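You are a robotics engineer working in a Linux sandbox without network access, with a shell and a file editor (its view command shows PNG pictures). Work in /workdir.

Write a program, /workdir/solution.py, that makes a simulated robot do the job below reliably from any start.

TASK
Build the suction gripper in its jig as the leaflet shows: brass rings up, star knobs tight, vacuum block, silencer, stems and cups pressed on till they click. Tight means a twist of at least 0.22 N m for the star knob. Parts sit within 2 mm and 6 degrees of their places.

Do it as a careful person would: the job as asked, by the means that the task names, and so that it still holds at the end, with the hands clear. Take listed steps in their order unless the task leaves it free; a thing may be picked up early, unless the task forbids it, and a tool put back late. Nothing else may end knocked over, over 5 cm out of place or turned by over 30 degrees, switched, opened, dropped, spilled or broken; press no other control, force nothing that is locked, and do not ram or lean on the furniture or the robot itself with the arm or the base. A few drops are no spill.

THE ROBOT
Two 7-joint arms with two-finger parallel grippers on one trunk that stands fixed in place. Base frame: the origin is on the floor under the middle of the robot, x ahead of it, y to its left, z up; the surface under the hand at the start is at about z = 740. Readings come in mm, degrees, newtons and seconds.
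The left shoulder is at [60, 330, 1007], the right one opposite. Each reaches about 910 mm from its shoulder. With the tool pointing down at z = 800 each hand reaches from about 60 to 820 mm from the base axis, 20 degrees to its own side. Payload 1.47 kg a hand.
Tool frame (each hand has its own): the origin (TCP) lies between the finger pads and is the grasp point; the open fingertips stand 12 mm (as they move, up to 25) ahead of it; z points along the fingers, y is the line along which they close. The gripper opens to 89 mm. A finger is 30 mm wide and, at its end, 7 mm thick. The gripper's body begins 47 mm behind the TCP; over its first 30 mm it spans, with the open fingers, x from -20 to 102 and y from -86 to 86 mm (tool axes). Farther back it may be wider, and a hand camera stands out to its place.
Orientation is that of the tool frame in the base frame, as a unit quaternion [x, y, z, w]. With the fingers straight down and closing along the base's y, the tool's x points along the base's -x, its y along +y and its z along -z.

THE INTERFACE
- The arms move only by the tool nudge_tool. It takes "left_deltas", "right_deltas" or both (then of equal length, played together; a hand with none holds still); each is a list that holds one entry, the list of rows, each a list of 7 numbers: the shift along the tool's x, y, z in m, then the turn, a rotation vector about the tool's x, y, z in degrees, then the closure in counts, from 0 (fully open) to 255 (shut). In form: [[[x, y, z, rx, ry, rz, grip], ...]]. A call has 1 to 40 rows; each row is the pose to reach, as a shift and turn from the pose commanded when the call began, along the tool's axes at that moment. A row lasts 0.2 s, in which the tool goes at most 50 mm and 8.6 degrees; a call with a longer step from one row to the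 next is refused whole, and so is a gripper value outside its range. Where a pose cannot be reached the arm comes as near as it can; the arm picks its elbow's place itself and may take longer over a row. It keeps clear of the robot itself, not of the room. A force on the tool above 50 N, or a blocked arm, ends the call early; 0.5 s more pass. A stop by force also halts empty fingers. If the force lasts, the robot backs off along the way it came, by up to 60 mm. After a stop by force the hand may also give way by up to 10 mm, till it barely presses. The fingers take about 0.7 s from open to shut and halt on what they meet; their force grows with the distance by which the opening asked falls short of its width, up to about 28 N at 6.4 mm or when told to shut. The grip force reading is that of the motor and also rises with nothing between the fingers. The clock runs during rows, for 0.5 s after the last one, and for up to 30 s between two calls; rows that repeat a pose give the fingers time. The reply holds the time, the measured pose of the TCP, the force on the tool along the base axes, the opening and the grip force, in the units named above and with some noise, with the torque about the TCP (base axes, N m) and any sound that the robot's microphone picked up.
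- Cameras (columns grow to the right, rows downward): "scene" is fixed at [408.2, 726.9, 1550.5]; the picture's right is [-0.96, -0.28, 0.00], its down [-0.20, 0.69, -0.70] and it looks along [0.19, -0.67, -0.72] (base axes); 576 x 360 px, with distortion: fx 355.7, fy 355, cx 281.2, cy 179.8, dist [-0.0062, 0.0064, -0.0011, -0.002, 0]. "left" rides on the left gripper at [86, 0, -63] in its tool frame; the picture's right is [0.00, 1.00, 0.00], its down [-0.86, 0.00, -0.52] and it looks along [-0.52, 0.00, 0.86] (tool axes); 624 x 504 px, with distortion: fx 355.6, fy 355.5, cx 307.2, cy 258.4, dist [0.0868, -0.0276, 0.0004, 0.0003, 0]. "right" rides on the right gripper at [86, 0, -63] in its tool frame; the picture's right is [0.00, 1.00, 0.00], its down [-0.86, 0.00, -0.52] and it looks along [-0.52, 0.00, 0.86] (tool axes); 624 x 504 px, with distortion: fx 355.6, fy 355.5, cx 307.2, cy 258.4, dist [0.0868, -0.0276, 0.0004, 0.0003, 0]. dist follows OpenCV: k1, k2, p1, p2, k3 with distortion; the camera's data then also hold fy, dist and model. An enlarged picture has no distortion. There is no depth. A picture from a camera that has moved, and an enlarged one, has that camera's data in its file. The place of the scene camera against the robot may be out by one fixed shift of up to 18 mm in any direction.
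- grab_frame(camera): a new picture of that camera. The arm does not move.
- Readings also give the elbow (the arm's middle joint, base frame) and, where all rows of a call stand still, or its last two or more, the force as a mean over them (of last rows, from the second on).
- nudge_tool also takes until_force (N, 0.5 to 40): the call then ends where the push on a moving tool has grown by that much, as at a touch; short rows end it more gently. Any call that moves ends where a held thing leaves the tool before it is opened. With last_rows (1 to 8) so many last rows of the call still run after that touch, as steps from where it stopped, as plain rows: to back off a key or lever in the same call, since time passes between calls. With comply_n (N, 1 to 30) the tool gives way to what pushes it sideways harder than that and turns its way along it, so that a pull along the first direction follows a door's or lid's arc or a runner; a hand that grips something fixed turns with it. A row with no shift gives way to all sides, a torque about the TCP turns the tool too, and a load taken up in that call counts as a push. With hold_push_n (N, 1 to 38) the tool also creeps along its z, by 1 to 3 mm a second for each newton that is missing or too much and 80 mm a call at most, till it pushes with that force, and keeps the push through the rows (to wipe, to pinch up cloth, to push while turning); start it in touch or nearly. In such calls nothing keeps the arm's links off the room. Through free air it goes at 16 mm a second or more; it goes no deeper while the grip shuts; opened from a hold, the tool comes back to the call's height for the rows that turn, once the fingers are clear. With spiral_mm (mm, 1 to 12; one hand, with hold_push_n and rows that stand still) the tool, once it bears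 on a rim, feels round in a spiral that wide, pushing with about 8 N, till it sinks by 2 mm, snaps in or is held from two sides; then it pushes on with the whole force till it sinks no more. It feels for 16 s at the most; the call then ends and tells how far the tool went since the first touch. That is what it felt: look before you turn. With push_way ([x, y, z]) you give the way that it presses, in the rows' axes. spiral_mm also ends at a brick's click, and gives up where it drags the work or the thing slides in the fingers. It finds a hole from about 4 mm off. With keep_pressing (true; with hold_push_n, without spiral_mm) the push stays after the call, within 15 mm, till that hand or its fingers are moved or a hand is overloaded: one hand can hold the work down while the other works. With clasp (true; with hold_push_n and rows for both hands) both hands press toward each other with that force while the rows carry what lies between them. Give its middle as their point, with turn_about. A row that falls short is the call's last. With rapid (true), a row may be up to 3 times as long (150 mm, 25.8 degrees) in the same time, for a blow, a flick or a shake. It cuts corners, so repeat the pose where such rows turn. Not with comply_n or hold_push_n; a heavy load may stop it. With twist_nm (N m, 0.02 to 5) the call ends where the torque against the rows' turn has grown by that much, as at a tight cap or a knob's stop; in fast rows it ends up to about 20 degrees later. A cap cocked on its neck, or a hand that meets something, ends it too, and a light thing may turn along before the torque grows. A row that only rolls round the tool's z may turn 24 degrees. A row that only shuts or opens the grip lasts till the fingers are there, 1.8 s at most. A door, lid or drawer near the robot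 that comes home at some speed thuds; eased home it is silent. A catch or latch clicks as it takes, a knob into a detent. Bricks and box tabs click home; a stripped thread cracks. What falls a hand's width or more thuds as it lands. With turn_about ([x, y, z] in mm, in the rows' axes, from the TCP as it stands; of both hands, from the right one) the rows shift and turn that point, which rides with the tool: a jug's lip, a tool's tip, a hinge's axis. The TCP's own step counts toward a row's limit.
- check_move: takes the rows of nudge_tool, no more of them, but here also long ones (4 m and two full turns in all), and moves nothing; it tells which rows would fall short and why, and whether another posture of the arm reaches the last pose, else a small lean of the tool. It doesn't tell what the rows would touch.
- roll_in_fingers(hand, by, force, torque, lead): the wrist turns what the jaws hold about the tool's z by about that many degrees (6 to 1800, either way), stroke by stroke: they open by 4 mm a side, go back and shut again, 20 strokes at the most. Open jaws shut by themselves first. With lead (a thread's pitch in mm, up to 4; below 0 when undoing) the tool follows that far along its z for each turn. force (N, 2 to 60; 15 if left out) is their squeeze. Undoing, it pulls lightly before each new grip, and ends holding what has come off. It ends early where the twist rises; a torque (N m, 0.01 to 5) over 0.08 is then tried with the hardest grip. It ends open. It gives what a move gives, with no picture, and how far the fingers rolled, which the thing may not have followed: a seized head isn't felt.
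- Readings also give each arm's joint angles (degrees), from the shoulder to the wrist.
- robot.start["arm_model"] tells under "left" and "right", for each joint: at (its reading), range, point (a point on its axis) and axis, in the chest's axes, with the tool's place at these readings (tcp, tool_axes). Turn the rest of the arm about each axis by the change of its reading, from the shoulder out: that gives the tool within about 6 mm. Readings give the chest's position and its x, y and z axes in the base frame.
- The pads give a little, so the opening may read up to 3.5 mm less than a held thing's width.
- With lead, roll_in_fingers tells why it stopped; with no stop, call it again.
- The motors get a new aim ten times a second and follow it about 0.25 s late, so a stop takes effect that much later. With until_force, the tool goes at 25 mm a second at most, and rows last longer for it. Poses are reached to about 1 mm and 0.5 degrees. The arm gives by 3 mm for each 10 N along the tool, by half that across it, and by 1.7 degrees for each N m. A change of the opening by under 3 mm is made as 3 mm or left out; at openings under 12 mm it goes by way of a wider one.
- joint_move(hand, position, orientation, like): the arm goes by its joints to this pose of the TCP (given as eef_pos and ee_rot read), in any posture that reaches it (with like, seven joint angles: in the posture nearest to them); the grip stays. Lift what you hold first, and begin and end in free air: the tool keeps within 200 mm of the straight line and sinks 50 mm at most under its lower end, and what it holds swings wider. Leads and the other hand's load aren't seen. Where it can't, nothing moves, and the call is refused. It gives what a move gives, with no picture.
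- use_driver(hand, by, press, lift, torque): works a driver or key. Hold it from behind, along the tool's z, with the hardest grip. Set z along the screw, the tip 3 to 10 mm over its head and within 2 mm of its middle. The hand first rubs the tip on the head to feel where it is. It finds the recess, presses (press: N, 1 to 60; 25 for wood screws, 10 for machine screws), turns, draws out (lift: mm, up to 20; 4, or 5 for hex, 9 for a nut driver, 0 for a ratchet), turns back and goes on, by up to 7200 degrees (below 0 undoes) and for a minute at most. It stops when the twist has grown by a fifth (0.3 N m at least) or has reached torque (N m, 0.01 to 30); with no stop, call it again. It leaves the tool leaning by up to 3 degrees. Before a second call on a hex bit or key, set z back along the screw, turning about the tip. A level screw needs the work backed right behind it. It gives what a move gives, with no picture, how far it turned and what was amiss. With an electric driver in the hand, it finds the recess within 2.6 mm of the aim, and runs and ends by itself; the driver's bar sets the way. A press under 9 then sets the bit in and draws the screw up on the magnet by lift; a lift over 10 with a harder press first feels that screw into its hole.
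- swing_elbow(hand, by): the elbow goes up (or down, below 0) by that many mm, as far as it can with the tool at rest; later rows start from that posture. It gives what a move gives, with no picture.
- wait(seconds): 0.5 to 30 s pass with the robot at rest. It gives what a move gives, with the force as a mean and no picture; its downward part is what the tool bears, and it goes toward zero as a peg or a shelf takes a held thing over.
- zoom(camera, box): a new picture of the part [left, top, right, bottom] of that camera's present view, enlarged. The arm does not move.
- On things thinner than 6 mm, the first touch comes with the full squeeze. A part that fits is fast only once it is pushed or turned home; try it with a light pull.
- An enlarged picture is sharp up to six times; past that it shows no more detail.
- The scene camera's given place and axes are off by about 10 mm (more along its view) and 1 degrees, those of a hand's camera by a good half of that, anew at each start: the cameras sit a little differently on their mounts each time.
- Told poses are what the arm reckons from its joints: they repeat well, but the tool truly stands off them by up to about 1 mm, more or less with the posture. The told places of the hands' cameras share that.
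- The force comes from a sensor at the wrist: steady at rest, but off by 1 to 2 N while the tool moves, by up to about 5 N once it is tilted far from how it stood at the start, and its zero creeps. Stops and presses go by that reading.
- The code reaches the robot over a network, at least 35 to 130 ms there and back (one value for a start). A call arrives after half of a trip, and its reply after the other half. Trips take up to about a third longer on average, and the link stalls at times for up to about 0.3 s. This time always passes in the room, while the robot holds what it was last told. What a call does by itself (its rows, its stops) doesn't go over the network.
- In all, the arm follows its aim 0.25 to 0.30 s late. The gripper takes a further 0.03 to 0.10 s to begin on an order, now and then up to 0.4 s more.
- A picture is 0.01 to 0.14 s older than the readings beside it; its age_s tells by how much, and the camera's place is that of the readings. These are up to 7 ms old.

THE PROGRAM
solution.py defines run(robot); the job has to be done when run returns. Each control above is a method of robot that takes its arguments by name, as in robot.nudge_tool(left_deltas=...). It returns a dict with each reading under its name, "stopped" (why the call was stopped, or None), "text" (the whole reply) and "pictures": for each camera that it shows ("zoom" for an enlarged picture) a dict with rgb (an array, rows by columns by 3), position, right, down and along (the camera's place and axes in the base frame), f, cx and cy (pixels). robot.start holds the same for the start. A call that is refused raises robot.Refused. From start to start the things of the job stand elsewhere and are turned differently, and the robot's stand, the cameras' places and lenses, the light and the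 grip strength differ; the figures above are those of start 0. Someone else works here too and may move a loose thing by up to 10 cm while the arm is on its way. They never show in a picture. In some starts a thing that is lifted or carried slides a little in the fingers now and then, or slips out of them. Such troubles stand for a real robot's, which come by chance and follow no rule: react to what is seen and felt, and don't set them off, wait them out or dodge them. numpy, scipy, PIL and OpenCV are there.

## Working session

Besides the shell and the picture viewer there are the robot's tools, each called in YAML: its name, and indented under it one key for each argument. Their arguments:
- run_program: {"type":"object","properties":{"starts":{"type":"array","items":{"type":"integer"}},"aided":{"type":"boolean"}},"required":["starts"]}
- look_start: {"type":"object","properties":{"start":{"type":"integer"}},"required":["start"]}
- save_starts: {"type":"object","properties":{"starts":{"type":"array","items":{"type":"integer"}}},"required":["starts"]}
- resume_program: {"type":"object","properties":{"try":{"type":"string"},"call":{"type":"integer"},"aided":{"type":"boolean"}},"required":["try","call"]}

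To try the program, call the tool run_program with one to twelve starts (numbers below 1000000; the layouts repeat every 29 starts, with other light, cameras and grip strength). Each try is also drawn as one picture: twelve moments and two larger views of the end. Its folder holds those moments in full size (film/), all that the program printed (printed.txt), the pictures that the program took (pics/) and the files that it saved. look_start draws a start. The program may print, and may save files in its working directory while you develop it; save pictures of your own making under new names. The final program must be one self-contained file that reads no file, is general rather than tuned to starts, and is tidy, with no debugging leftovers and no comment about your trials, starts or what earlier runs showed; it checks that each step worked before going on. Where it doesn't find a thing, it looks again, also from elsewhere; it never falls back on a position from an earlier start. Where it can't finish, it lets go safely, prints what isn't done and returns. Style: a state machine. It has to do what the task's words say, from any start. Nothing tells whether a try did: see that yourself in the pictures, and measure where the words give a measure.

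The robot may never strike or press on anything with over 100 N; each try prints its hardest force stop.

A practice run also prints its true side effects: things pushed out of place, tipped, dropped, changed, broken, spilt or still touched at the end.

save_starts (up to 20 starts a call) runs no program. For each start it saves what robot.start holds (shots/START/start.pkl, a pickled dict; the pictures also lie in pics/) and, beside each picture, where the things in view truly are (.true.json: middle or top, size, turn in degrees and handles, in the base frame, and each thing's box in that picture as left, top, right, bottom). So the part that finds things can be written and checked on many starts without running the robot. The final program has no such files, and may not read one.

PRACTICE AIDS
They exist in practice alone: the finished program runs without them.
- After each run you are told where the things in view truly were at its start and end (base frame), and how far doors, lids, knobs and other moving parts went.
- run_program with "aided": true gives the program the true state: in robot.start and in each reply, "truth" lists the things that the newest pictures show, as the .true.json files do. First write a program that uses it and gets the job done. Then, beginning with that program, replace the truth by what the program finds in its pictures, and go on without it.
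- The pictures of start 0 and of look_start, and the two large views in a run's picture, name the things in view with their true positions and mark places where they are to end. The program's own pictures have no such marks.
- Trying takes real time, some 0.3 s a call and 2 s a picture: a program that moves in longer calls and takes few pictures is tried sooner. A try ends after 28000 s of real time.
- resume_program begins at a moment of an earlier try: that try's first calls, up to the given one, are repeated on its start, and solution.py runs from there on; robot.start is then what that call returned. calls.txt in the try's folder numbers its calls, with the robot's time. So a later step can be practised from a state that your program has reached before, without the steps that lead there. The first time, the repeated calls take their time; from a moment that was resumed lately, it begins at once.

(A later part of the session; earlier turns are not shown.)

```bash
cd /workdir && ls && ls tmp src runs && cat tmp/base.py && cat tmp/e1.py && cat tmp/lg
```

```text
pics
runs
shots
solution.py
src
start0
tmp
runs:
003_start3
004_start1
005_start1
006_start1
007_start1
008_start1
009_start1

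src:
a_geom.py

tmp:
ba0.py
base.py
cal1.pkl
e1.py
fitjig.py
fitparts.py
fp2.py
k1.py
kin.py
lg
m.png
m2.png
mont.py
o0.png
o1.png
ortho.py
poses1.pkl
rect.py
truth.py
vis0.py
import numpy as np, json, pickle, time
from PIL import Image
from scipy.spatial.transform import Rotation as Rot, Slerp
np.set_printoptions(suppress=True,precision=2,linewidth=200)
DOWN=np.diag([-1.,1.,-1.]); UP=np.array([0,0,1.])
def Rz(a): return Rot.from_euler('z',a,degrees=True).as_matrix()
def Ry(a): return Rot.from_euler('y',a,degrees=True).as_matrix()
def Rx(a): return Rot.from_euler('x',a,degrees=True).as_matrix()
def unit(v): return v/np.maximum(np.linalg.norm(v,axis=-1,keepdims=True),1e-9)
def dot(a,b): return (a*b).sum(-1)
SH={'left':np.array([60,330,1007.]),'right':np.array([60,-330,1007.])}
SG={'left':-1,'right':1}
def ik(side,p,R,swivel=15.):
    p=np.atleast_2d(p); R=R.reshape(-1,3,3); S=SH[side]; sg=SG[side]
    z=R[:,:,2]; L1=np.hypot(52.5,293); L2=np.hypot(77.5,342.5); sw=np.radians(swivel)
    base=p-246.8*z; W=base-76*unit(base-S)*0.5
    for _ in range(12):
        d=np.linalg.norm(W-S,axis=1); n=unit(W-S); dc=np.clip(d,60,L1+L2-.01)
        up=unit(UP-n*n[:,2:]); e=up*np.cos(sw)-sg*np.cross(up,n)*np.sin(sw)
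        a=(L1**2-L2**2+dc**2)/(2*dc)
        E=S+n*a[:,None]+e*np.sqrt(np.maximum(L1**2-a*a,0))[:,None]
        k=np.cross(e,n); v=unit(W-E)
        f=(v*342.5+np.cross(k,v)*77.5)/L2
        j=unit(np.cross(f,z)); x6=np.cross(j,z)
        W=base+76*x6
    v=unit(E-S); u=(v*293-np.cross(k,v)*52.5)/L1
    ang=lambda a,b,ax: np.degrees(np.arctan2(dot(np.cross(a,b),ax),dot(a,b)))
    s=np.where(dot(u,n*[1,1,0])>0,1,-1)
    az=np.arctan2(s*u[:,1],s*u[:,0]); y1=np.stack([-np.sin(az),np.cos(az),0*az],1)
    q=np.stack([sg*np.degrees(az),s*np.degrees(np.arccos(np.clip(u[:,2],-1,1))),sg*ang(y1,k,u),(ang(u,f,k)+90)%360-90,sg*ang(k,j,f),ang(f,z,j),sg*ang(x6,-R[:,:,0],z)],1)
    return q,d,E,W
def fk(side,q):
    offs=[(0,0,0),(0,0,0),(0,0,0),(52.5,0,293),(-77.5,0,342.5),(0,0,0),(-76,0,97)]
    p=SH[side].copy();R=np.eye(3);P=[];A=[]
    for i in range(7):
        p=p+R@np.array(offs[i],float)
        a=np.array([0,1.,0]) if i%2 else np.array([0,0,SG[side]*1.])
        P.append(p);A.append(R@a)
        R=R@Rot.from_rotvec(a*np.radians(q[i])).as_matrix()
    return p+R@[0,0,149.8],R@np.diag([-1,-1,1.]),np.array(P),np.array(A)
def swivel(side,q):
    p,R,P,A=fk(side,q)
    n=unit(P[4]-P[0]); up=unit(UP-n*n[2]); out=np.cross(up,n)*(-SG[side]); e=P[3]-P[0]
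    return np.degrees(np.arctan2(e@out,e@up))
class Arm:
    def __init__(s,robot,side):
        s.r=robot; s.side=side; s.grip=0
        s.sync(robot.start)
    def sync(s,r):
        s.last=r; k=s.side
        s.p=np.array(r[k+'_eef_pos'],float); s.R=Rot.from_quat(r[k+'_ee_rot']).as_matrix()
        s.q=np.array(r[k+'_joint angles']); s.F=np.array(r[k+'_force']); s.T=np.array(r[k+'_wrist_torque']); s.op=r[k+'_opening']
    def rows(s,poses):
        out=[]
        for p,R,g in poses:
            d=s.R.T@(p-s.p)/1000; rv=Rot.from_matrix(s.R.T@R).as_rotvec(degrees=True)
            out.append([*map(float,d),*map(float,rv),float(g)])
        return out
    def go(s,p=None,R=None,g=None,step=40,rstep=8,hold=1,tag='',**kw):
        p=s.p.copy() if p is None else np.array(p,float); R=s.R.copy() if R is None else R
        if g is not None: s.grip=g
        rv=Rot.from_matrix(s.R.T@R).as_rotvec()
        n=int(max(1,np.ceil(np.linalg.norm(p-s.p)/step),np.ceil(np.degrees(np.linalg.norm(rv))/rstep)))
        poses=[(s.p+(p-s.p)*i/n,s.R@Rot.from_rotvec(rv*i/n).as_matrix(),s.grip) for i in range(1,n+1)]
        poses+=[poses[-1]]*hold
        while poses:
            ch,poses=poses[:40],poses[40:]
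            r=s.r.nudge_tool(**{s.side+'_deltas':[s.rows(ch)]},**kw)
            s.sync(r)
            if r['stopped']: break
        s.show(r,tag,p,R)
        return r
    def rel(s,d,**kw): return s.go(s.p+np.array(d,float),**kw)
    def jump(s,p,R,sw=15,tag='jump'):
        q=ik(s.side,np.array(p,float),R,sw)[0][0]
        r=s.r.joint_move(hand=s.side,position=[float(x) for x in p],orientation=Rot.from_matrix(R).as_quat().tolist(),like=q.tolist())
        s.sync(r); s.show(r,tag,np.array(p,float),R)
        if abs(q-s.q).max()>10: print('   like',q.round())
        return r
    def show(s,r,tag='',p=None,R=None):
        k=s.side
        e='' if p is None else f"err {(s.p-p).round(1)} {Rot.from_matrix(R.T@s.R).as_rotvec(degrees=True).round(1)}"
        known=('time_s','left','right','chest')
        extra=[l for l in r['text'].split('\n') if not l.startswith(known) and not l.startswith('truth')]
        print(r['time_s'],k[0],tag,s.p,e,'F',s.F,'T',s.T,'op',s.op,r[k+'_finger_force'],'J',s.q.round().astype(int),'sw',round(swivel(k,s.q)),*extra)
def snap(robot,cam,name,box=None,A=None):
    r=robot.zoom(camera=cam,box=box) if box else robot.grab_frame(camera=cam)
    p=r['pictures']['zoom' if box else cam]
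    Image.fromarray(p['rgb']).save(name+'.png')
    if A is not None: r['tool']=(A.p,A.R,A.op,A.q)
    pickle.dump(r,open(name+'.pkl','wb'))
    return p
def proj(p,X):
    d=np.array(X,float)-p['position']
    z=d@p['along']
    return np.array([p['cx']+p['f']*(d@p['right'])/z,p['cy']+p['f']*(d@p['down'])/z]).T
CAM=np.array([86,0,-63.]); AL=np.array([-.5176,0,.8556]); DN=np.array([-.8556,0,-.5176])
def campose(A):
    return dict(position=A.p+A.R@CAM,along=A.R@AL,down=A.R@DN,right=A.R[:,1],f=355.6,cx=307.2,cy=258.4)
def zoomat(A,name,X,size):
    p=campose(A)
    u,v=proj(p,X); d=(np.array(X)-p['position'])@p['along']
    h=min(max(size/2*p['f']/d,42),250)
    w=h*624/504
    u=np.clip(u,w,624-w);v=np.clip(v,h,504-h)
    return snap(A.r,A.side,name,[int(x) for x in (u-w,v-h,u+w,v+h)],A)
def viewpose(X,dist,yaw=0,tilt=0,up=0.35):
    Rt=Rz(yaw)@Ry(-tilt)@DOWN
    d=unit(AL-up*DN)
    return np.array(X)-Rt@d*dist-Rt@CAM,Rt
LOG=open('log.txt','w') if __name__!='base' else None
_print=print
def print(*a): _print(*a,file=LOG,flush=True)
def G(w): return float(np.clip((88.9-w)/88.9*255,0,255))
def tipz(w): return float(np.interp(w,[0,19,44,68,89],[24.5,25,23.5,19,12]))
def raw(A,rows,tag='',**kw):
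    """rows: base-frame shifts from the commanded pose"""
    rr=[[*(A.R.T@np.array(d[:3],float)/1000).tolist(),0,0,float(d[3]) if len(d)>3 else 0,A.grip] for d in rows]
    r=A.r.nudge_tool(**{A.side+'_deltas':[rr]},**kw); A.sync(r); A.show(r,tag); return r
def down(A,d,step=2,**kw):
    n=int(np.ceil(d/step)); return raw(A,[(0,0,-d*(i+1)/n) for i in range(n)],'down',**kw)
def grip(A,w,n=2):
    A.grip=G(w); return raw(A,[(0,0,0)]*n,'grip')
def tr(robot,A,name):
    r=robot.grab_frame(camera=A.side)
    for t in r['truth'] if isinstance(r['truth'],list) else r['truth']['things']:
        if name in t['name']: print('   truth',t['name'],t['centre'],t['yaw'],t['tilt'],t['foot_top_z'])
def lying_grasp(O,hd,alpha,uA,w):
    u=np.array([np.cos(np.radians(hd)),np.sin(np.radians(hd)),0]); a=np.radians(alpha)
    z=-UP*np.cos(a)-u*np.sin(a); x=u*np.cos(a)-UP*np.sin(a)
    Rt=np.array([x,np.cross(z,x),z]).T
    A=np.array([O[0],O[1],740.6])+u*uA
    p=A-15*x-tipz(w)*z
    Rs=np.array([UP*-1,np.cross(u,-UP),u]).T
    return p,Rt,Rs.T@(p-O),Rs.T@Rt
def run(robot):
    L=Arm(robot,'left'); R=Arm(robot,'right')
    J=np.array([469.5,50,0.])
    X=[359.1,-155.1]
    R.jump([*X,860],Rz(-84.7)@DOWN); R.go([*X,860],g=G(42))
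    R.go([*X,740+4+25],step=20); grip(R,0,4)
    R.go([*X,880],step=20)
    R.go(J+[0,0,880],Rz(-90)@DOWN)
    R.go(J+[0,0,790+29+14],step=20)
    snap(robot,'right','block_over',A=R)
    down(R,20,until_force=8); tr(robot,R,'block')
    for f in (10,20,30,38):
        raw(R,[(0,0,0)]*5,f'push{f}',hold_push_n=f); tr(robot,R,'block')
    grip(R,40); R.rel([0,0,100]); tr(robot,R,'block')
    O=np.array([438.36,-302.21,749.5])
    p,Rt,gp,gR=lying_grasp(O,94.2,45,38.5,16)
    R.jump(p+[0,0,100],Rt); R.go(p+[0,0,60],Rt,g=G(32))
    snap(robot,'right','stem_pre',A=R)
    R.go(p,Rt,step=10); grip(R,0,4); tr(robot,R,'stem')
    R.rel([0,0,100],step=20); tr(robot,R,'stem')
    snap(robot,'right','stem_held',A=R)
    H=J+[-70,-85,802.]
    Rs=Rz(90)
    if ((Rs@gR)[1,2]<0): Rs=Rz(-90)
    R.jump(H+Rs@gp+[0,0,60],Rs@gR)
    R.go(H+Rs@gp+[0,0,6],Rs@gR,step=15); tr(robot,R,'stem')
    snap(robot,'right','stem_over',A=R); zoomat(R,'stem_overz',H+[0,0,20],50)
    down(R,20,step=1.5,until_force=6); tr(robot,R,'stem')
    for i in range(8):
        r=raw(R,[(0,0,-1.5)]*2,'step'); 
        if R.F[2]>40: break
    tr(robot,R,'stem'); zoomat(R,'stem_inz',H+[0,0,20],50)
    grip(R,32); R.rel([0,-30,60]); tr(robot,R,'stem')
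    robot.wait(seconds=.5)
#!/bin/bash
cd /workdir/runs; cd ${1:-$(ls | tail -1)}; pwd; sed -e 's/ J \[.*sw [-0-9]*//' -e 's/ err \[[^]]*\] \[[^]]*\]//' -e 's/; the commanded pose now lies on the row.s line, as far along as the tool got//' -e 's/the force on the tool changed by as much as was asked/FORCE/' log.txt | cut -c1-400
```

```bash
cd /workdir && cat src/a_geom.py && cat tmp/vis0.py && cat tmp/fitparts.py && cat tmp/fitjig.py
```

```text
import itertools
import cv2
import numpy as np
from scipy import ndimage
from scipy.spatial.transform import Rotation

UP = np.array([0.0, 0.0, 1.0])
TABLE = 740.0


# ------------------------------------------------------------------ geometry

def unit(v):
    v = np.asarray(v, float)
    return v / np.maximum(np.linalg.norm(v, axis=-1, keepdims=True), 1e-9)


def dot(a, b):
    return (a * b).sum(-1)


def shift(x=0.0, y=0.0, z=0.0):
    pose = np.eye(4)
    pose[:3, 3] = x, y, z
    return pose


def turn(x=0.0, y=0.0, z=0.0):
    """Pose that turns by a rotation vector in degrees."""
    pose = np.eye(4)
    pose[:3, :3] = cv2.Rodrigues(np.radians(np.array([x, y, z], float)))[0]
    return pose


def small(v):
    """Pose from a shift (mm) and a rotation vector (degrees)."""
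    return shift(*v[:3]) @ turn(*v[3:6])


def vector(pose):
    return np.r_[pose[:3, 3], Rotation.from_matrix(pose[:3, :3]).as_rotvec(degrees=True)]


def inv(pose):
    return np.linalg.inv(pose)


def apply(pose, points):
    return np.asarray(points, float) @ pose[:3, :3].T + pose[:3, 3]


def heading(direction):
    return float(np.degrees(np.arctan2(direction[1], direction[0])))


def angle_between(a, b):
    return float(np.degrees(np.arccos(np.clip(unit(a) @ unit(b), -1, 1))))


def wrap(angle, period=360.0):
    return (angle + period / 2) % period - period / 2


def box(x0, x1, y0, y1, z0, z1):
    return [min(x0, x1), min(y0, y1), z0, max(x0, x1), max(y0, y1), z1]


def outline(x0, x1, y0, y1, z):
    c = [(x0, y0, z), (x1, y0, z), (x1, y1, z), (x0, y1, z)]
    return [(c[i - 1], c[i]) for i in range(4)]


def uprights(x0, x1, y0, y1, z0, z1):
    return [((x, y, z0), (x, y, z1)) for x in (x0, x1) for y in (y0, y1)]


def wireframe(x0, x1, y0, y1, z0, z1):
    return outline(x0, x1, y0, y1, z0) + outline(x0, x1, y0, y1, z1) + uprights(x0, x1, y0, y1, z0, z1)


class Shape:
    """A rigid thing: its solids, and the edges that a camera can see on it.

    boxes: (low corner, high corner); cones: (x, y, z0, r0, z1, r1) about z, which
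    also give outlines; lines: (from, to); rings: (x, y, z, r) about z.
    """

    def __init__(self, boxes=(), cones=(), lines=(), rings=(), cores=(), step=2.0):
        self.boxes = np.array(boxes, float).reshape(-1, 6)
        self.cones = np.array(cones, float).reshape(-1, 6)
        self.rounds = np.array(list(cones) + list(cores), float).reshape(-1, 6)
        self.step = step
        points, tangents = [np.zeros((0, 3))], [np.zeros((0, 3))]
        for a, b in np.array(lines, float).reshape(-1, 2, 3):
            n = max(1, round(np.linalg.norm(b - a) / step))
            points.append(a + (np.arange(n)[:, None] + 0.5) / n * (b - a))
            tangents.append(np.tile(unit(b - a), (n, 1)))
        for x, y, z, r in rings:
            t = np.linspace(0, 2 * np.pi, max(12, round(2 * np.pi * r / step)), endpoint=False)
            points.append(np.c_[x + r * np.cos(t), y + r * np.sin(t), z + 0 * t])
            tangents.append(np.c_[-np.sin(t), np.cos(t), 0 * t])
        self.points, self.tangents = np.vstack(points), np.vstack(tangents)

    def edges(self, eye):
        """Edge points and their directions, with the outlines as seen from the eye."""
        points, tangents = [self.points], [self.tangents]
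        for x, y, z0, r0, z1, r1 in self.cones:
            rel = eye - [x, y, z0]
            c = (r0 + (r1 - r0) / (z1 - z0) * rel[2]) / max(np.hypot(rel[0], rel[1]), 1e-6)
            if abs(c) < 1:
                n = max(1, round((z1 - z0) / self.step))
                for t in np.arctan2(rel[1], rel[0]) + np.array([-1, 1]) * np.arccos(c):
                    a = np.array([x + r0 * np.cos(t), y + r0 * np.sin(t), z0])
                    b = np.array([x + r1 * np.cos(t), y + r1 * np.sin(t), z1])
                    points.append(a + (np.arange(n)[:, None] + 0.5) / n * (b - a))
                    tangents.append(np.tile(unit(b - a), (n, 1)))
        return np.vstack(points), np.vstack(tangents)

    def hides(self, points, eye, grow=-0.2):
        """Which of the points this shape hides from the eye."""
        ray = eye - points
        ray = np.where(np.abs(ray) < 1e-6, 1e-6, ray)
        hidden = np.zeros(len(points), bool)
        for b in self.boxes:
            t0, t1 = (b[:3] - grow - points) / ray, (b[3:] + grow - points) / ray
            hidden |= np.maximum(np.minimum(t0, t1).max(1), 0) < np.minimum(np.maximum(t0, t1).min(1), 1)
        for x, y, z0, r0, z1, r1 in self.rounds:
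            t0, t1 = (z0 - grow - points[:, 2]) / ray[:, 2], (z1 + grow - points[:, 2]) / ray[:, 2]
            low, high = np.maximum(np.minimum(t0, t1), 0), np.minimum(np.maximum(t0, t1), 1)
            rel = points[:, :2] - [x, y]
            nearest = np.clip(-dot(rel, ray[:, :2]) / dot(ray[:, :2], ray[:, :2]), low, high)
            for t in (low, nearest, high):
                radius = r0 + (r1 - r0) * (points[:, 2] + t * ray[:, 2] - z0) / (z1 - z0) + grow
                hidden |= (low < high) & (np.linalg.norm(rel + t[:, None] * ray[:, :2], axis=1) < radius)
        return hidden
import sys; sys.path.insert(0,'/workdir/tmp'); sys.path.insert(0,'/workdir/src')
from a_geom import *
import pickle
from PIL import Image
from scipy.optimize import least_squares
np.set_printoptions(suppress=True,precision=2,linewidth=200)
MOUNT=shift(86,0,-63); MOUNT[:3,:3]=np.array([[0,1,0],[-.8558,0,-.5173],[-.5173,0,.8558]]).T
class V:
    def __init__(s,f,usetool=False):
        r=pickle.load(open(f,'rb')); p=list(r['pictures'].values())[0]; s.p=p; s.truth=r.get('truth')
        s.T=np.eye(4); s.T[:3,:3]=Rotation.from_matrix(np.array([p['right'],p['down'],p['along']]).T).as_matrix(); s.T[:3,3]=p['position']
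        if 'tool' in r:
            s.tool=np.eye(4); s.tool[:3,3],s.tool[:3,:3]=r['tool'][:2]; s.op=r['tool'][2]
            if usetool: s.T=s.tool@MOUNT
        s.rgb=p['rgb']; s.img=cv2.GaussianBlur(np.sqrt(s.rgb.astype(np.float32)/255),(0,0),.8)
    def proj(s,C,df=0):
        p=s.p; x=C[...,0]/C[...,2]*(1+df); y=C[...,1]/C[...,2]*(1+df)
        if 'dist' in p:
            k1,k2,p1,p2,k3=p['dist']; r2=x*x+y*y; k=1+k1*r2+k2*r2*r2
            x,y=x*k+2*p1*x*y+p2*(r2+2*x*x),y*k+p1*(r2+2*y*y)+2*p2*x*y
        return np.stack([p['cx']+p['f']*x,p['cy']+p.get('fy',p['f'])*y],-1)
def match(v,sh,M,sig,df=0):
    eye=inv(M)[:3,3]; P,Tn=sh.edges(eye); C=apply(M,P); uv=v.proj(C,df); h,w=v.img.shape[:2]
    ok=~sh.hides(P,eye)&(uv[:,0]>3)&(uv[:,0]<w-4)&(uv[:,1]>3)&(uv[:,1]<h-4)
    t=unit(v.proj(apply(M,P+Tn*.1),df)-uv); n=np.c_[-t[:,1],t[:,0]]
    s=np.arange(-np.ceil(2.5*sig+2),np.ceil(2.5*sig+2)+.1,.5)
    pr=0
    for a in (-1.5,0,1.5):
        q=(uv[:,None]+n[:,None]*s[None,:,None]+t[:,None]*a).astype(np.float32)
        pr=pr+cv2.remap(v.img,q[...,0],q[...,1],cv2.INTER_LINEAR,borderMode=cv2.BORDER_REPLICATE)/3
    g=np.linalg.norm(pr[:,2:]-pr[:,:-2],axis=2); s=s[1:-1]
    pk=(g[:,1:-1]>g[:,:-2])&(g[:,1:-1]>=g[:,2:])
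    sc=np.where(pk,np.minimum(g[:,1:-1],.05)*np.exp(-s[1:-1]**2/2/sig**2),0); i=sc.argmax(1)+1; k=np.arange(len(i))
    a,b,c=g[k,i-1],g[k,i],g[k,i+1]; off=s[i]+.25*(a-c)/np.minimum(a-2*b+c,-1e-6)
    good=ok&(b>.012)&(sc.max(1)>0)
    return dict(ok=ok,good=good,n=n,m=uv+n*off[:,None],uv=uv,off=off,w=np.minimum(b/.04,1))
def dimfit(views,build,dims,free,posefn,x0,prior,sigs=(6,4,3,2,1.5,1.2)):
    x=np.r_[x0,[dims[k] for k in free]]; n=len(x0)
    def mk(x,step=None): return build(**{**dims,**dict(zip(free,x[n:]))})
    for sig in sigs:
        sh=mk(x); Ms=posefn(x[:n]); ms=[match(v,sh,M,sig) for v,M in zip(views,Ms)]
        def res(y):
            sh=mk(y); out=[]
            for v,M,m in zip(views,posefn(y[:n]),ms):
                P=sh.edges(inv(M)[:3,3])[0]
                if len(P)!=len(m['n']): return None
                out.append((dot(v.proj(apply(M,P))-m['m'],m['n'])*m['w'])[m['good']])
            return np.concatenate(out)
        r=res(x); J=[]
        for i in range(len(x)):
            e=np.eye(len(x))[i]*1e-3; q=res(x+e)
            J.append((q-r)/1e-3 if q is not None else (r-res(x-e))/1e-3)
        J=np.array(J).T; dx=np.zeros(len(x)); pw=1/np.r_[prior,np.full(len(free),1.5)]**2; x00=np.r_[x0,[dims[k] for k in free]]
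        for _ in range(8):
            w=1/(1+((r+J@dx)/(sig/3))**2)
            dx=-np.linalg.solve(J.T@(J*w[:,None])+np.diag(pw),J.T@(w*r)+pw*(x-x00))
        x=x+dx
    sh=mk(x); ims=[]
    for v,M in zip(views,posefn(x[:n])):
        m=match(v,sh,M,1.2); im=v.rgb.copy()
        for (u,w),g,o in zip(m['uv'][m['ok']],m['good'][m['ok']],m['off'][m['ok']]):
            im[int(round(w)):int(round(w))+2,int(round(u)):int(round(u))+2]=(0,255,0) if g and abs(o)<1 else (255,0,255)
        ims.append(im[::-1,::-1]); print('med',np.median(abs(m['off'][m['good']])).round(2),'in',np.mean((m['good']&(abs(m['off'])<1))[m['ok']]).round(2),end=' | ')
    print('\n',x[:n],{k:round(float(v),2) for k,v in zip(free,x[n:])})
    return x,ims
def save(ims,cols,f='/workdir/tmp/m.png',sc=1):
    H=max(i.shape[0] for i in ims);W=max(i.shape[1] for i in ims)
    o=np.zeros((H*((len(ims)+cols-1)//cols),W*cols,3),np.uint8)
    for k,i in enumerate(ims): o[k//cols*H:k//cols*H+i.shape[0],k%cols*W:k%cols*W+i.shape[1]]=i
    if sc!=1: o=cv2.resize(o,None,fx=sc,fy=sc,interpolation=cv2.INTER_AREA)
    Image.fromarray(o).save(f)
from vis0 import *
from fitjig import jig
import fitjig
JD=dict(px=61,py=129,pz=10,ox=27,oy=34,oz=26,ix=20,iy=25.3,cy=85,cw=10,cz=30,f0=37,f1=47,fw=18.8,sz=50,tz=56,gw=13.4,sx=50,sy=121)
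D='runs/009_start1/'
views=[V(D+f'jigR{n}.pkl') for n in (20,110,200,290)]
def jig2(**k):
    s=jig(**k); s.boxes=np.vstack([s.boxes,[box(-12.5,12.5,-115,115,30,50),box(-18,18,-24,24,14,30),box(-85,85,72.5,97.5,50,62),box(-85,85,-72.5,-97.5,50,62)]]); return s
def pf(x): return [inv(v.T@small(x[:6]))@shift(*x[6:9])@turn(z=x[9]) for v in views]
best=None
x0=np.array([0,0,0,0,0,0,470,49.6,740,0.])
x,ims=dimfit(views,jig2,JD,[],pf,x0,[5,5,5,1,1,1,9,9,.01,2],sigs=(16,12,9,6,5,4,3,3,2,2,1.5,1.2))
CR=small(x[:6]); CL=small([-7.9,.6,2.6,.08,.15,-.04])
pickle.dump((CL,CR),open('tmp/cal1.pkl','wb'))
out=ims[:1]
def lathe(prof,step=1.):
    cones=[(0,0,z0,r0,z1,r1) for (z0,r0),(z1,r1) in zip(prof,prof[1:]) if z1>z0+1e-6]
    return dict(cones=cones,rings=[(0,0,z,r) for z,r in prof],step=step)
def stem(c,r0,z1,r1,z2,r2,z3,r3,z4,r4,c2,L):
    d=lathe([(0,r0-c),(c,r0),(z1,r0),(z1,r1),(z2,r1),(z2,r2),(z3,r2),(z3,r3),(z4,r3),(z4,r4),(L-c2,r4),(L,r4-c2)],.83); return Shape(**d)
def sil(c,r0,z1,r1,c2,L): return Shape(**lathe([(0,r0-c),(c,r0),(z1,r0),(z1,r1),(L-c2,r1),(L,r1-c2)],.83))
def cup(r0,z1,r1,z2,r2,z3,r3,H,ri):
    d=lathe([(0,r0),(z1,r0),(z2,r1),(z3,r2),(H,r3)],.83); d['rings'].append((0,0,H,ri)); return Shape(**d)
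def block(a,b,H,r): return Shape([box(-a,a,-b,b,0,H)],lines=wireframe(-a,a,-b,b,0,H),rings=[(0,0,H,r)],step=1.1)
def arm(a,b,H,d,ro,ri,rc): return Shape([box(-a,a,-b,b,0,H)],lines=wireframe(-a,a,-b,b,0,H),rings=[(s*d,0,H,r) for s in (-1,1) for r in (ro,ri)]+[(0,0,H,rc)],step=1.5)
def knob(R,A,z0,H,r):
    t=np.linspace(0,2*np.pi,73); q=R+A*np.cos(6*t)
    L=[((q[i]*np.cos(t[i]),q[i]*np.sin(t[i]),z),(q[i+1]*np.cos(t[i+1]),q[i+1]*np.sin(t[i+1]),z)) for i in range(72) for z in (z0,H-.5)]
    return Shape(cores=[(0,0,z0,R-A,H-1,R-A)],lines=L,rings=[(0,0,H,r)],step=2)
def beam(a,b,H,fx,fy,fz,sx,sr,sz,px,pr,pz):
    return Shape([box(-a,a,-b,b,fz,H),box(-fx,fx,-fy,fy,0,fz)],cones=[(s*sx,0,H,sr,sz-1,sr) for s in (-1,1)]+[(s*px,0,H,pr,pz-1,pr) for s in (-1,1)],rings=[(s*sx,0,sz-1,sr) for s in (-1,1)]+[(s*px,0,pz-1,pr) for s in (-1,1)],lines=wireframe(-a,a,-b,b,fz,H)+wireframe(-fx,fx,-fy,fy,0,fz),step=1.9)
def go(names,C,build,dims,fixed,T0,sigs=(12,9,6,5,4,3,2,2,1.5,1.5),prior=[3,3,3,3,3,5],D=D):
    views=[V(D+n+'.pkl') for n in names]
    def pf(x): return [inv(v.T@C)@T0@small(x) for v in views]
    x,_=dimfit(views,build,dims,[],pf,np.zeros(6),prior,sigs[:6])
    x,ims=dimfit(views,build,dims,[k for k in dims if k not in fixed],pf,x,prior,sigs[3:])
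    T=T0@small(x[:6]); print(names[0],'origin',T[:3,3],'x',T[:3,0],'z',T[:3,2],'hx',heading(T[:3,0]),'hz',heading(T[:3,2])); out.extend(ims[:: 2 if len(ims)>2 else 5][:2]); return T
SD=dict(c=1.5,r0=6,z1=11,r1=9,z2=17,r2=7,z3=37,r3=8,z4=41,r4=3.5,c2=1.2,L=49)
P={}
P['stem']=go(['stem_0','stem_1','stem_2'],CR,stem,SD,['L'],shift(437,-277,748.6)@turn(z=95.5)@turn(y=92)@shift(z=-24.5),prior=[3,3,3,5,5,.01])
P['stemb']=go(['stemb_0','stemb_1'],CR,stem,SD,['L'],shift(579,-356,748.6)@turn(z=182)@turn(y=92)@shift(z=-24.5),prior=[3,3,3,5,5,.01])
P['sil']=go(['sil_0','sil_1','sil_2'],CR,sil,dict(c=1.2,r0=4,z1=10,r1=8,c2=2,L=38),['L'],shift(584,-12,748)@turn(z=41)@turn(y=90)@shift(z=-19),prior=[3,3,3,5,5,.01])
P['cup']=go(['cup_0','cup_1','cup_2'],CR,cup,dict(r0=9,z1=9,r1=12.5,z2=13,r2=10,z3=15,r3=15,H=22,ri=14),['H'],shift(421,-183,740),prior=[3,3,3,.01,.01,.01])
P['block']=go(['block_0','block_1','block_2'],CR,block,dict(a=24,b=13,H=24,r=5.2),[],shift(360,-155,740)@turn(z=-85),prior=[3,3,3,.01,.01,3])
P['knob']=go(['knob_0','knob_1','knob_2'],CL,knob,dict(R=17.5,A=1.5,z0=7,H=22,r=5),['H'],shift(537,489,740)@turn(z=61),prior=[3,3,3,.01,.01,3])
P['arm']=go(['arm_a','arm_b','arm_c'],CL,arm,dict(a=85,b=12.5,H=12,d=72,ro=10.5,ri=7,rc=5),['H'],shift(550,236,740)@turn(z=127),prior=[3,3,3,.01,.01,3])
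P['beam']=go(['beam310_-10','beam220_-10','beam220_45','beam130_-10'],CL,beam,dict(a=115,b=12.5,H=36,fx=24,fy=18,fz=16,sx=85,sr=4,sz=58,px=15,pr=3,pz=44),['H'],shift(360,133,740)@turn(z=-140),prior=[3,3,3,.01,.01,3],D='runs/007_start1/')
pickle.dump(P,open('tmp/poses1.pkl','wb'))
save(out,4,sc=.75)
from vis0 import *
def jig(px,py,pz,ox,oy,oz,ix,iy,cy,cw,cz,f0,f1,fw,sz,tz,gw,sx,sy):
    B=[box(-px,px,-py,py,0,pz),box(-ox,ox,-oy,oy,pz,oz)]
    L=outline(-px,px,-py,py,pz)+wireframe(-ox,ox,-oy,oy,pz,oz)+outline(-ix,ix,-iy,iy,oz)
    R=[]
    for y in (-cy,cy):
        B.append(box(-cw,cw,y-cw,y+cw,pz,cz)); L+=wireframe(-cw,cw,y-cw,y+cw,pz,cz)
        for s in (-1,1):
            B.append(box(s*f0,s*f1,y-fw,y+fw,pz,sz))
            L+=outline(s*f0,s*f1,y-fw,y+fw,pz)+uprights(s*f0,s*f1,y-fw,y+fw,pz,tz)
            L+=[((s*f,y-gw,sz),(s*f,y+gw,sz)) for f in (f0,f1)]
            for k in (-1,1):
                B.append(box(s*f0,s*f1,y+k*gw,y+k*fw,sz,tz))
                L+=[((s*f0,y+k*fw,tz),(s*f1,y+k*fw,tz)),((s*f0,y+k*gw,sz),(s*f1,y+k*gw,sz))]
    return Shape(B,lines=L,step=3.1)
dims=dict(px=62,py=132,pz=8,ox=27,oy=34,oz=24,ix=20,iy=26.5,cy=86,cw=10,cz=28,f0=38,f1=48,fw=20,sz=48,tz=55,gw=13.5,sx=50,sy=121)
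if __name__=='__main__':
  for ut in (False,True):
    views=[V('runs/007_start1/'+n+'.pkl',ut) for n in ('jigL10','jigL90','jigL170','jigL250','jigL320','jigLs300','jigLs250')]
    def pf(x): return [inv(v.T@small(x[:6]))@shift(*x[6:9])@turn(z=x[9]) for v in views]
    x,ims=dimfit(views,jig,dims,list(dims)[:-2],pf,np.array([-6.9,1.7,-1.7,0,0,.3,470,49.6,740,0]),[5,5,5,1,1,1,9,9,.01,2],sigs=(6,5,4,3,3,2,2,1.5,1.2))
  save(ims[:6],3)
```

resume_program:
  try: "009_start1"
  call: 137
  aided: true

```text
start 1: the program ran to its end; ended at 440 s after 51 calls; force stops 1, the hardest at 50 N; side effects: none; picture: runs/010_start1/film.png
truly, at the start (base frame, mm): main beam middle [360.0, 133.0, 769.0], turned -140.0 degrees; cross arm middle [453.0, 296.0, 746.0], turned -94.0 degrees; cross arm middle [578.0, 354.0, 746.0], turned 8.0 degrees; cup stem middle [579.0, -356.0, 749.0], turned -91.0 degrees; suction cup middle [551.0, 118.0, 751.0], turned 114.0 degrees; cup stem middle [278.0, 2.0, 749.0], turned -171.0 degrees; suction cup middle [600.0, -113.0, 751.0], turned 63.0 degrees; star knob middle [537.0, 489.0, 751.0], turned 61.0 degrees; cup stem middle [660.0, -146.0, 749.0], turned -177.0 degrees; suction cup middle [421.0, -183.0, 751.0], turned 35.0 degrees; cup stem middle [437.0, -277.0, 749.0], turned 173.0 degrees; suction cup middle [285.0, -223.0, 751.0], turned 90.0 degrees; star knob middle [315.0, 274.0, 751.0], turned 104.0 degrees; vacuum block middle [360.0, -155.0, 752.0], turned -85.0 degrees; silencer middle [584.0, -12.0, 748.0], turned -139.0 degrees; gripper leaflet middle [748.0, 146.0, 873.0], turned -92.0 degrees
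truly, at the end (base frame, mm): main beam middle [470.0, 50.0, 783.0], turned -90.0 degrees; cross arm middle [470.0, 135.0, 796.0], turned -90.0 degrees; cross arm middle [471.0, -35.0, 796.0], turned 90.0 degrees; suction cup middle [551.0, 118.0, 751.0], turned 114.0 degrees; cup stem middle [278.0, 2.0, 749.0], turned -171.0 degrees; suction cup middle [600.0, -113.0, 751.0], turned 63.0 degrees; star knob middle [537.0, 489.0, 751.0], turned 61.0 degrees; cup stem middle [660.0, -146.0, 749.0], turned -177.0 degrees; star knob middle [469.0, 135.0, 813.0], turned 170.0 degrees; vacuum block middle [470.0, 50.0, 802.0], turned -90.0 degrees; silencer middle [584.0, -12.0, 748.0], turned -139.0 degrees; gripper leaflet middle [748.0, 146.0, 873.0], turned -92.0 degrees
```

```bash
cd /workdir && tmp/lg && ls runs/010_start1
```

```text
/workdir/runs/010_start1
382.5 r jump [ 358.9 -155.   859.2] F [-0.4  0.7  0. ] T [-0.09 -0.06  0.  ] op 88.9 0.1
384.0 r  [ 358.7 -155.1  860.7] F [-0.6  0.7  0.1] T [-0.11 -0.09  0.  ] op 41.8 0.0
385.9 r  [ 359.5 -155.7  768.9] F [-0.7  0.4  0. ] T [-0.06 -0.11  0.  ] op 41.8 0.0
387.6 r grip [ 359.4 -155.7  768.9]  F [-0.5  0.5 -0.2] T [-0.07 -0.09  0.01] op 25.9 28.4
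389.6 r  [ 358.9 -154.6  880.7] F [-0.4  0.7 -0.6] T [-0.11 -0.07  0.  ] op 25.9 28.4
391.7 r  [470.1  50.1 878.5] F [-0.3  0.2 -0.7] T [-0.03 -0.05  0.  ] op 25.9 28.1
393.2 r  [470.1  49.4 833.5] F [-0.5  0.8 -0.6] T [-0.12 -0.08  0.  ] op 25.9 28.0
396.3 r down [470.   49.7 820.2]  F [-0.7  0.9  0.4] T [-0.12 -0.11  0.  ] op 25.9 28.1 stopped in row 10 (right hand): FORCE
   truth vacuum block [470.0, 51.0, 803.0] -90.0 0 [791.0, 815.0]
398.1 r push10 [470.2  49.8 820. ]  F [-4.2 -2.2  9.6] T [-0.18 -0.01  0.05] op 25.9 27.7
   truth vacuum block [470.0, 51.0, 803.0] -90.0 0 [791.0, 815.0]
399.9 r push20 [470.4  49.8 819.9]  F [-6.8 -4.7 18.3] T [-0.26  0.07  0.1 ] op 25.9 28.4
   truth vacuum block [471.0, 51.0, 803.0] -90.0 0 [791.0, 815.0]
401.7 r push30 [470.1  50.8 815.5]  F [-10.4  -6.   24. ] T [-0.29  0.2   0.04] op 25.9 27.9 heard: snap
   truth vacuum block [470.0, 51.0, 802.0] -90.0 0 [790.0, 814.0]
403.5 r push38 [470.   53.1 801.7]  F [-9.8 -3.  24.9] T [-0.13  0.13  0.  ] op 25.6 27.6
   truth vacuum block [470.0, 51.0, 802.0] -90.0 0 [790.0, 814.0]
405.7 r grip [469.9  52.9 801.7]  F [-0.3  0.6 -0.1] T [-0.09 -0.05  0.  ] op 40.3 0.0
407.2 r  [470.   50.4 887.3] F [-0.9  0.5 -0.2] T [-0.08 -0.13 -0.01] op 40.3 0.0
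   truth vacuum block [470.0, 50.0, 802.0] -90.0 0 [790.0, 814.0]
409.0 r jump [438.4 -24.1 830.6] F [-0.4  1.7  1.1] T [-0.14 -0.1   0.06] op 40.3 0.1 stops so far: 1, the hardest at 50 N stopped (right hand): the force on the tool passed its limit at 50 N (the readings are from after the stop); the commanded pose is now the measured one
   like [-27.  17.  63. 129. -51.  82. -30.]
411.1 r  [ 434.1 -257.   828.9] F [-0.4  1.2 -0.5] T [-0.19 -0.05  0.02] op 32.4 0.0 stops so far: 1, the hardest at 50 N
413.7 r  [ 435.3 -255.9  768.5] F [-0.6  1.  -0.3] T [-0.15 -0.07  0.05] op 32.4 0.0 stops so far: 1, the hardest at 50 N
415.4 r grip [ 435.3 -255.9  768.6]  F [-0.7  1.  -0.3] T [-0.15 -0.07  0.04] op 15.5 28.0 stops so far: 1, the hardest at 50 N
   truth cup stem [579.0, -356.0, 749.0] -91.0 92 [737.0, 760.0]
   truth cup stem [278.0, 2.0, 749.0] -171.0 92 [737.0, 760.0]
   truth cup stem [660.0, -146.0, 749.0] -177.0 92 [737.0, 760.0]
   truth cup stem [437.0, -277.0, 749.0] 173.0 92 [737.0, 760.0]
416.7 r  [ 434.3 -256.6  835.2] F [-0.4  0.8 -0.2] T [-0.11 -0.06  0.04] op 0.0 20.8 stops so far: 1, the hardest at 50 N stopped in row 4 (right hand): the held thing left the tool; the commanded pose is now the measured one
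   truth cup stem [579.0, -356.0, 749.0] -91.0 92 [737.0, 760.0]
   truth cup stem [278.0, 2.0, 749.0] -171.0 92 [737.0, 760.0]
   truth cup stem [660.0, -146.0, 749.0] -177.0 92 [737.0, 760.0]
   truth cup stem [429.0, -265.0, 749.0] -177.0 92 [735.0, 762.0]
419.9 r jump [399.4 -54.8 906.9] F [-0.8  0.9 -0.1] T [-0.08 -0.09 -0.09] op 0.0 20.4 stops so far: 1, the hardest at 50 N
421.6 r  [399.4 -54.2 853.7] F [-0.7  0.8 -0.1] T [-0.07 -0.09 -0.08] op 0.0 20.8 stops so far: 1, the hardest at 50 N
   truth cup stem [278.0, 2.0, 749.0] -171.0 92 [737.0, 760.0]
   truth cup stem [660.0, -146.0, 749.0] -177.0 92 [737.0, 760.0]
   truth cup stem [429.0, -265.0, 749.0] -177.0 92 [735.0, 762.0]
425.8 r down [400.  -54.4 834.1]  F [-0.8  0.7  0. ] T [-0.07 -0.1  -0.09] op 0.0 20.5 stops so far: 1, the hardest at 50 N
   truth cup stem [278.0, 2.0, 749.0] -171.0 92 [737.0, 760.0]
   truth cup stem [660.0, -146.0, 749.0] -177.0 92 [737.0, 760.0]
   truth cup stem [429.0, -265.0, 749.0] -177.0 92 [735.0, 762.0]
427.0 r step [400.  -54.6 833.1]  F [-0.5  0.7  0. ] T [-0.07 -0.07 -0.07] op 0.0 21.1 stops so far: 1, the hardest at 50 N
428.1 r step [400.2 -54.4 830.8]  F [-0.6  0.7  0.1] T [-0.09 -0.08 -0.07] op 0.0 21.2 stops so far: 1, the hardest at 50 N
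429.2 r step [399.8 -54.5 829. ]  F [-0.5  0.6  0.3] T [-0.07 -0.06 -0.06] op 0.0 21.0 stops so far: 1, the hardest at 50 N
430.2 r step [400.  -54.8 828.3]  F [-0.7  0.5  1.4] T [-0.12 -0.07 -0.07] op 0.0 21.2 stops so far: 1, the hardest at 50 N
431.3 r step [399.8 -54.1 827.4]  F [-1.2 -0.2  3.9] T [-0.11 -0.06 -0.05] op 0.0 21.7 stops so far: 1, the hardest at 50 N
432.4 r step [399.7 -54.7 826. ]  F [-2.5 -1.1  5.4] T [-0.13 -0.05 -0.05] op 0.0 21.0 stops so far: 1, the hardest at 50 N
433.5 r step [399.6 -55.2 824.7]  F [-2.8 -1.3  6.7] T [-0.12 -0.03 -0.04] op 0.0 20.8 stops so far: 1, the hardest at 50 N
434.6 r step [399.6 -55.2 824.7]  F [-3.3 -2.5  9.4] T [-0.13 -0.03 -0.03] op 0.0 20.5 stops so far: 1, the hardest at 50 N
   truth cup stem [278.0, 2.0, 749.0] -171.0 92 [737.0, 760.0]
   truth cup stem [660.0, -146.0, 749.0] -177.0 92 [737.0, 760.0]
   truth cup stem [429.0, -265.0, 749.0] -177.0 92 [735.0, 762.0]
437.4 r grip [399.9 -56.8 825.9]  F [-1.5 -1.3  0.8] T [-0.13 -0.06 -0.09] op 32.0 0.1 stops so far: 1, the hardest at 50 N
438.7 r  [399.5 -84.2 881.5] F [-0.7  1.1 -0.2] T [-0.1  -0.08 -0.08] op 32.0 0.0 stops so far: 1, the hardest at 50 N
   truth cup stem [278.0, 2.0, 749.0] -171.0 92 [737.0, 760.0]
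   truth cup stem [660.0, -146.0, 749.0] -177.0 92 [737.0, 760.0]
   truth cup stem [429.0, -265.0, 749.0] -177.0 92 [735.0, 762.0]
block_over.pkl
block_over.png
calls.txt
film
film.png
log.txt
pics
printed.txt
solution.py
stem_held.pkl
stem_held.png
stem_inz.pkl
stem_inz.png
stem_over.pkl
stem_over.png
stem_overz.pkl
stem_overz.png
stem_pre.pkl
stem_pre.png
```

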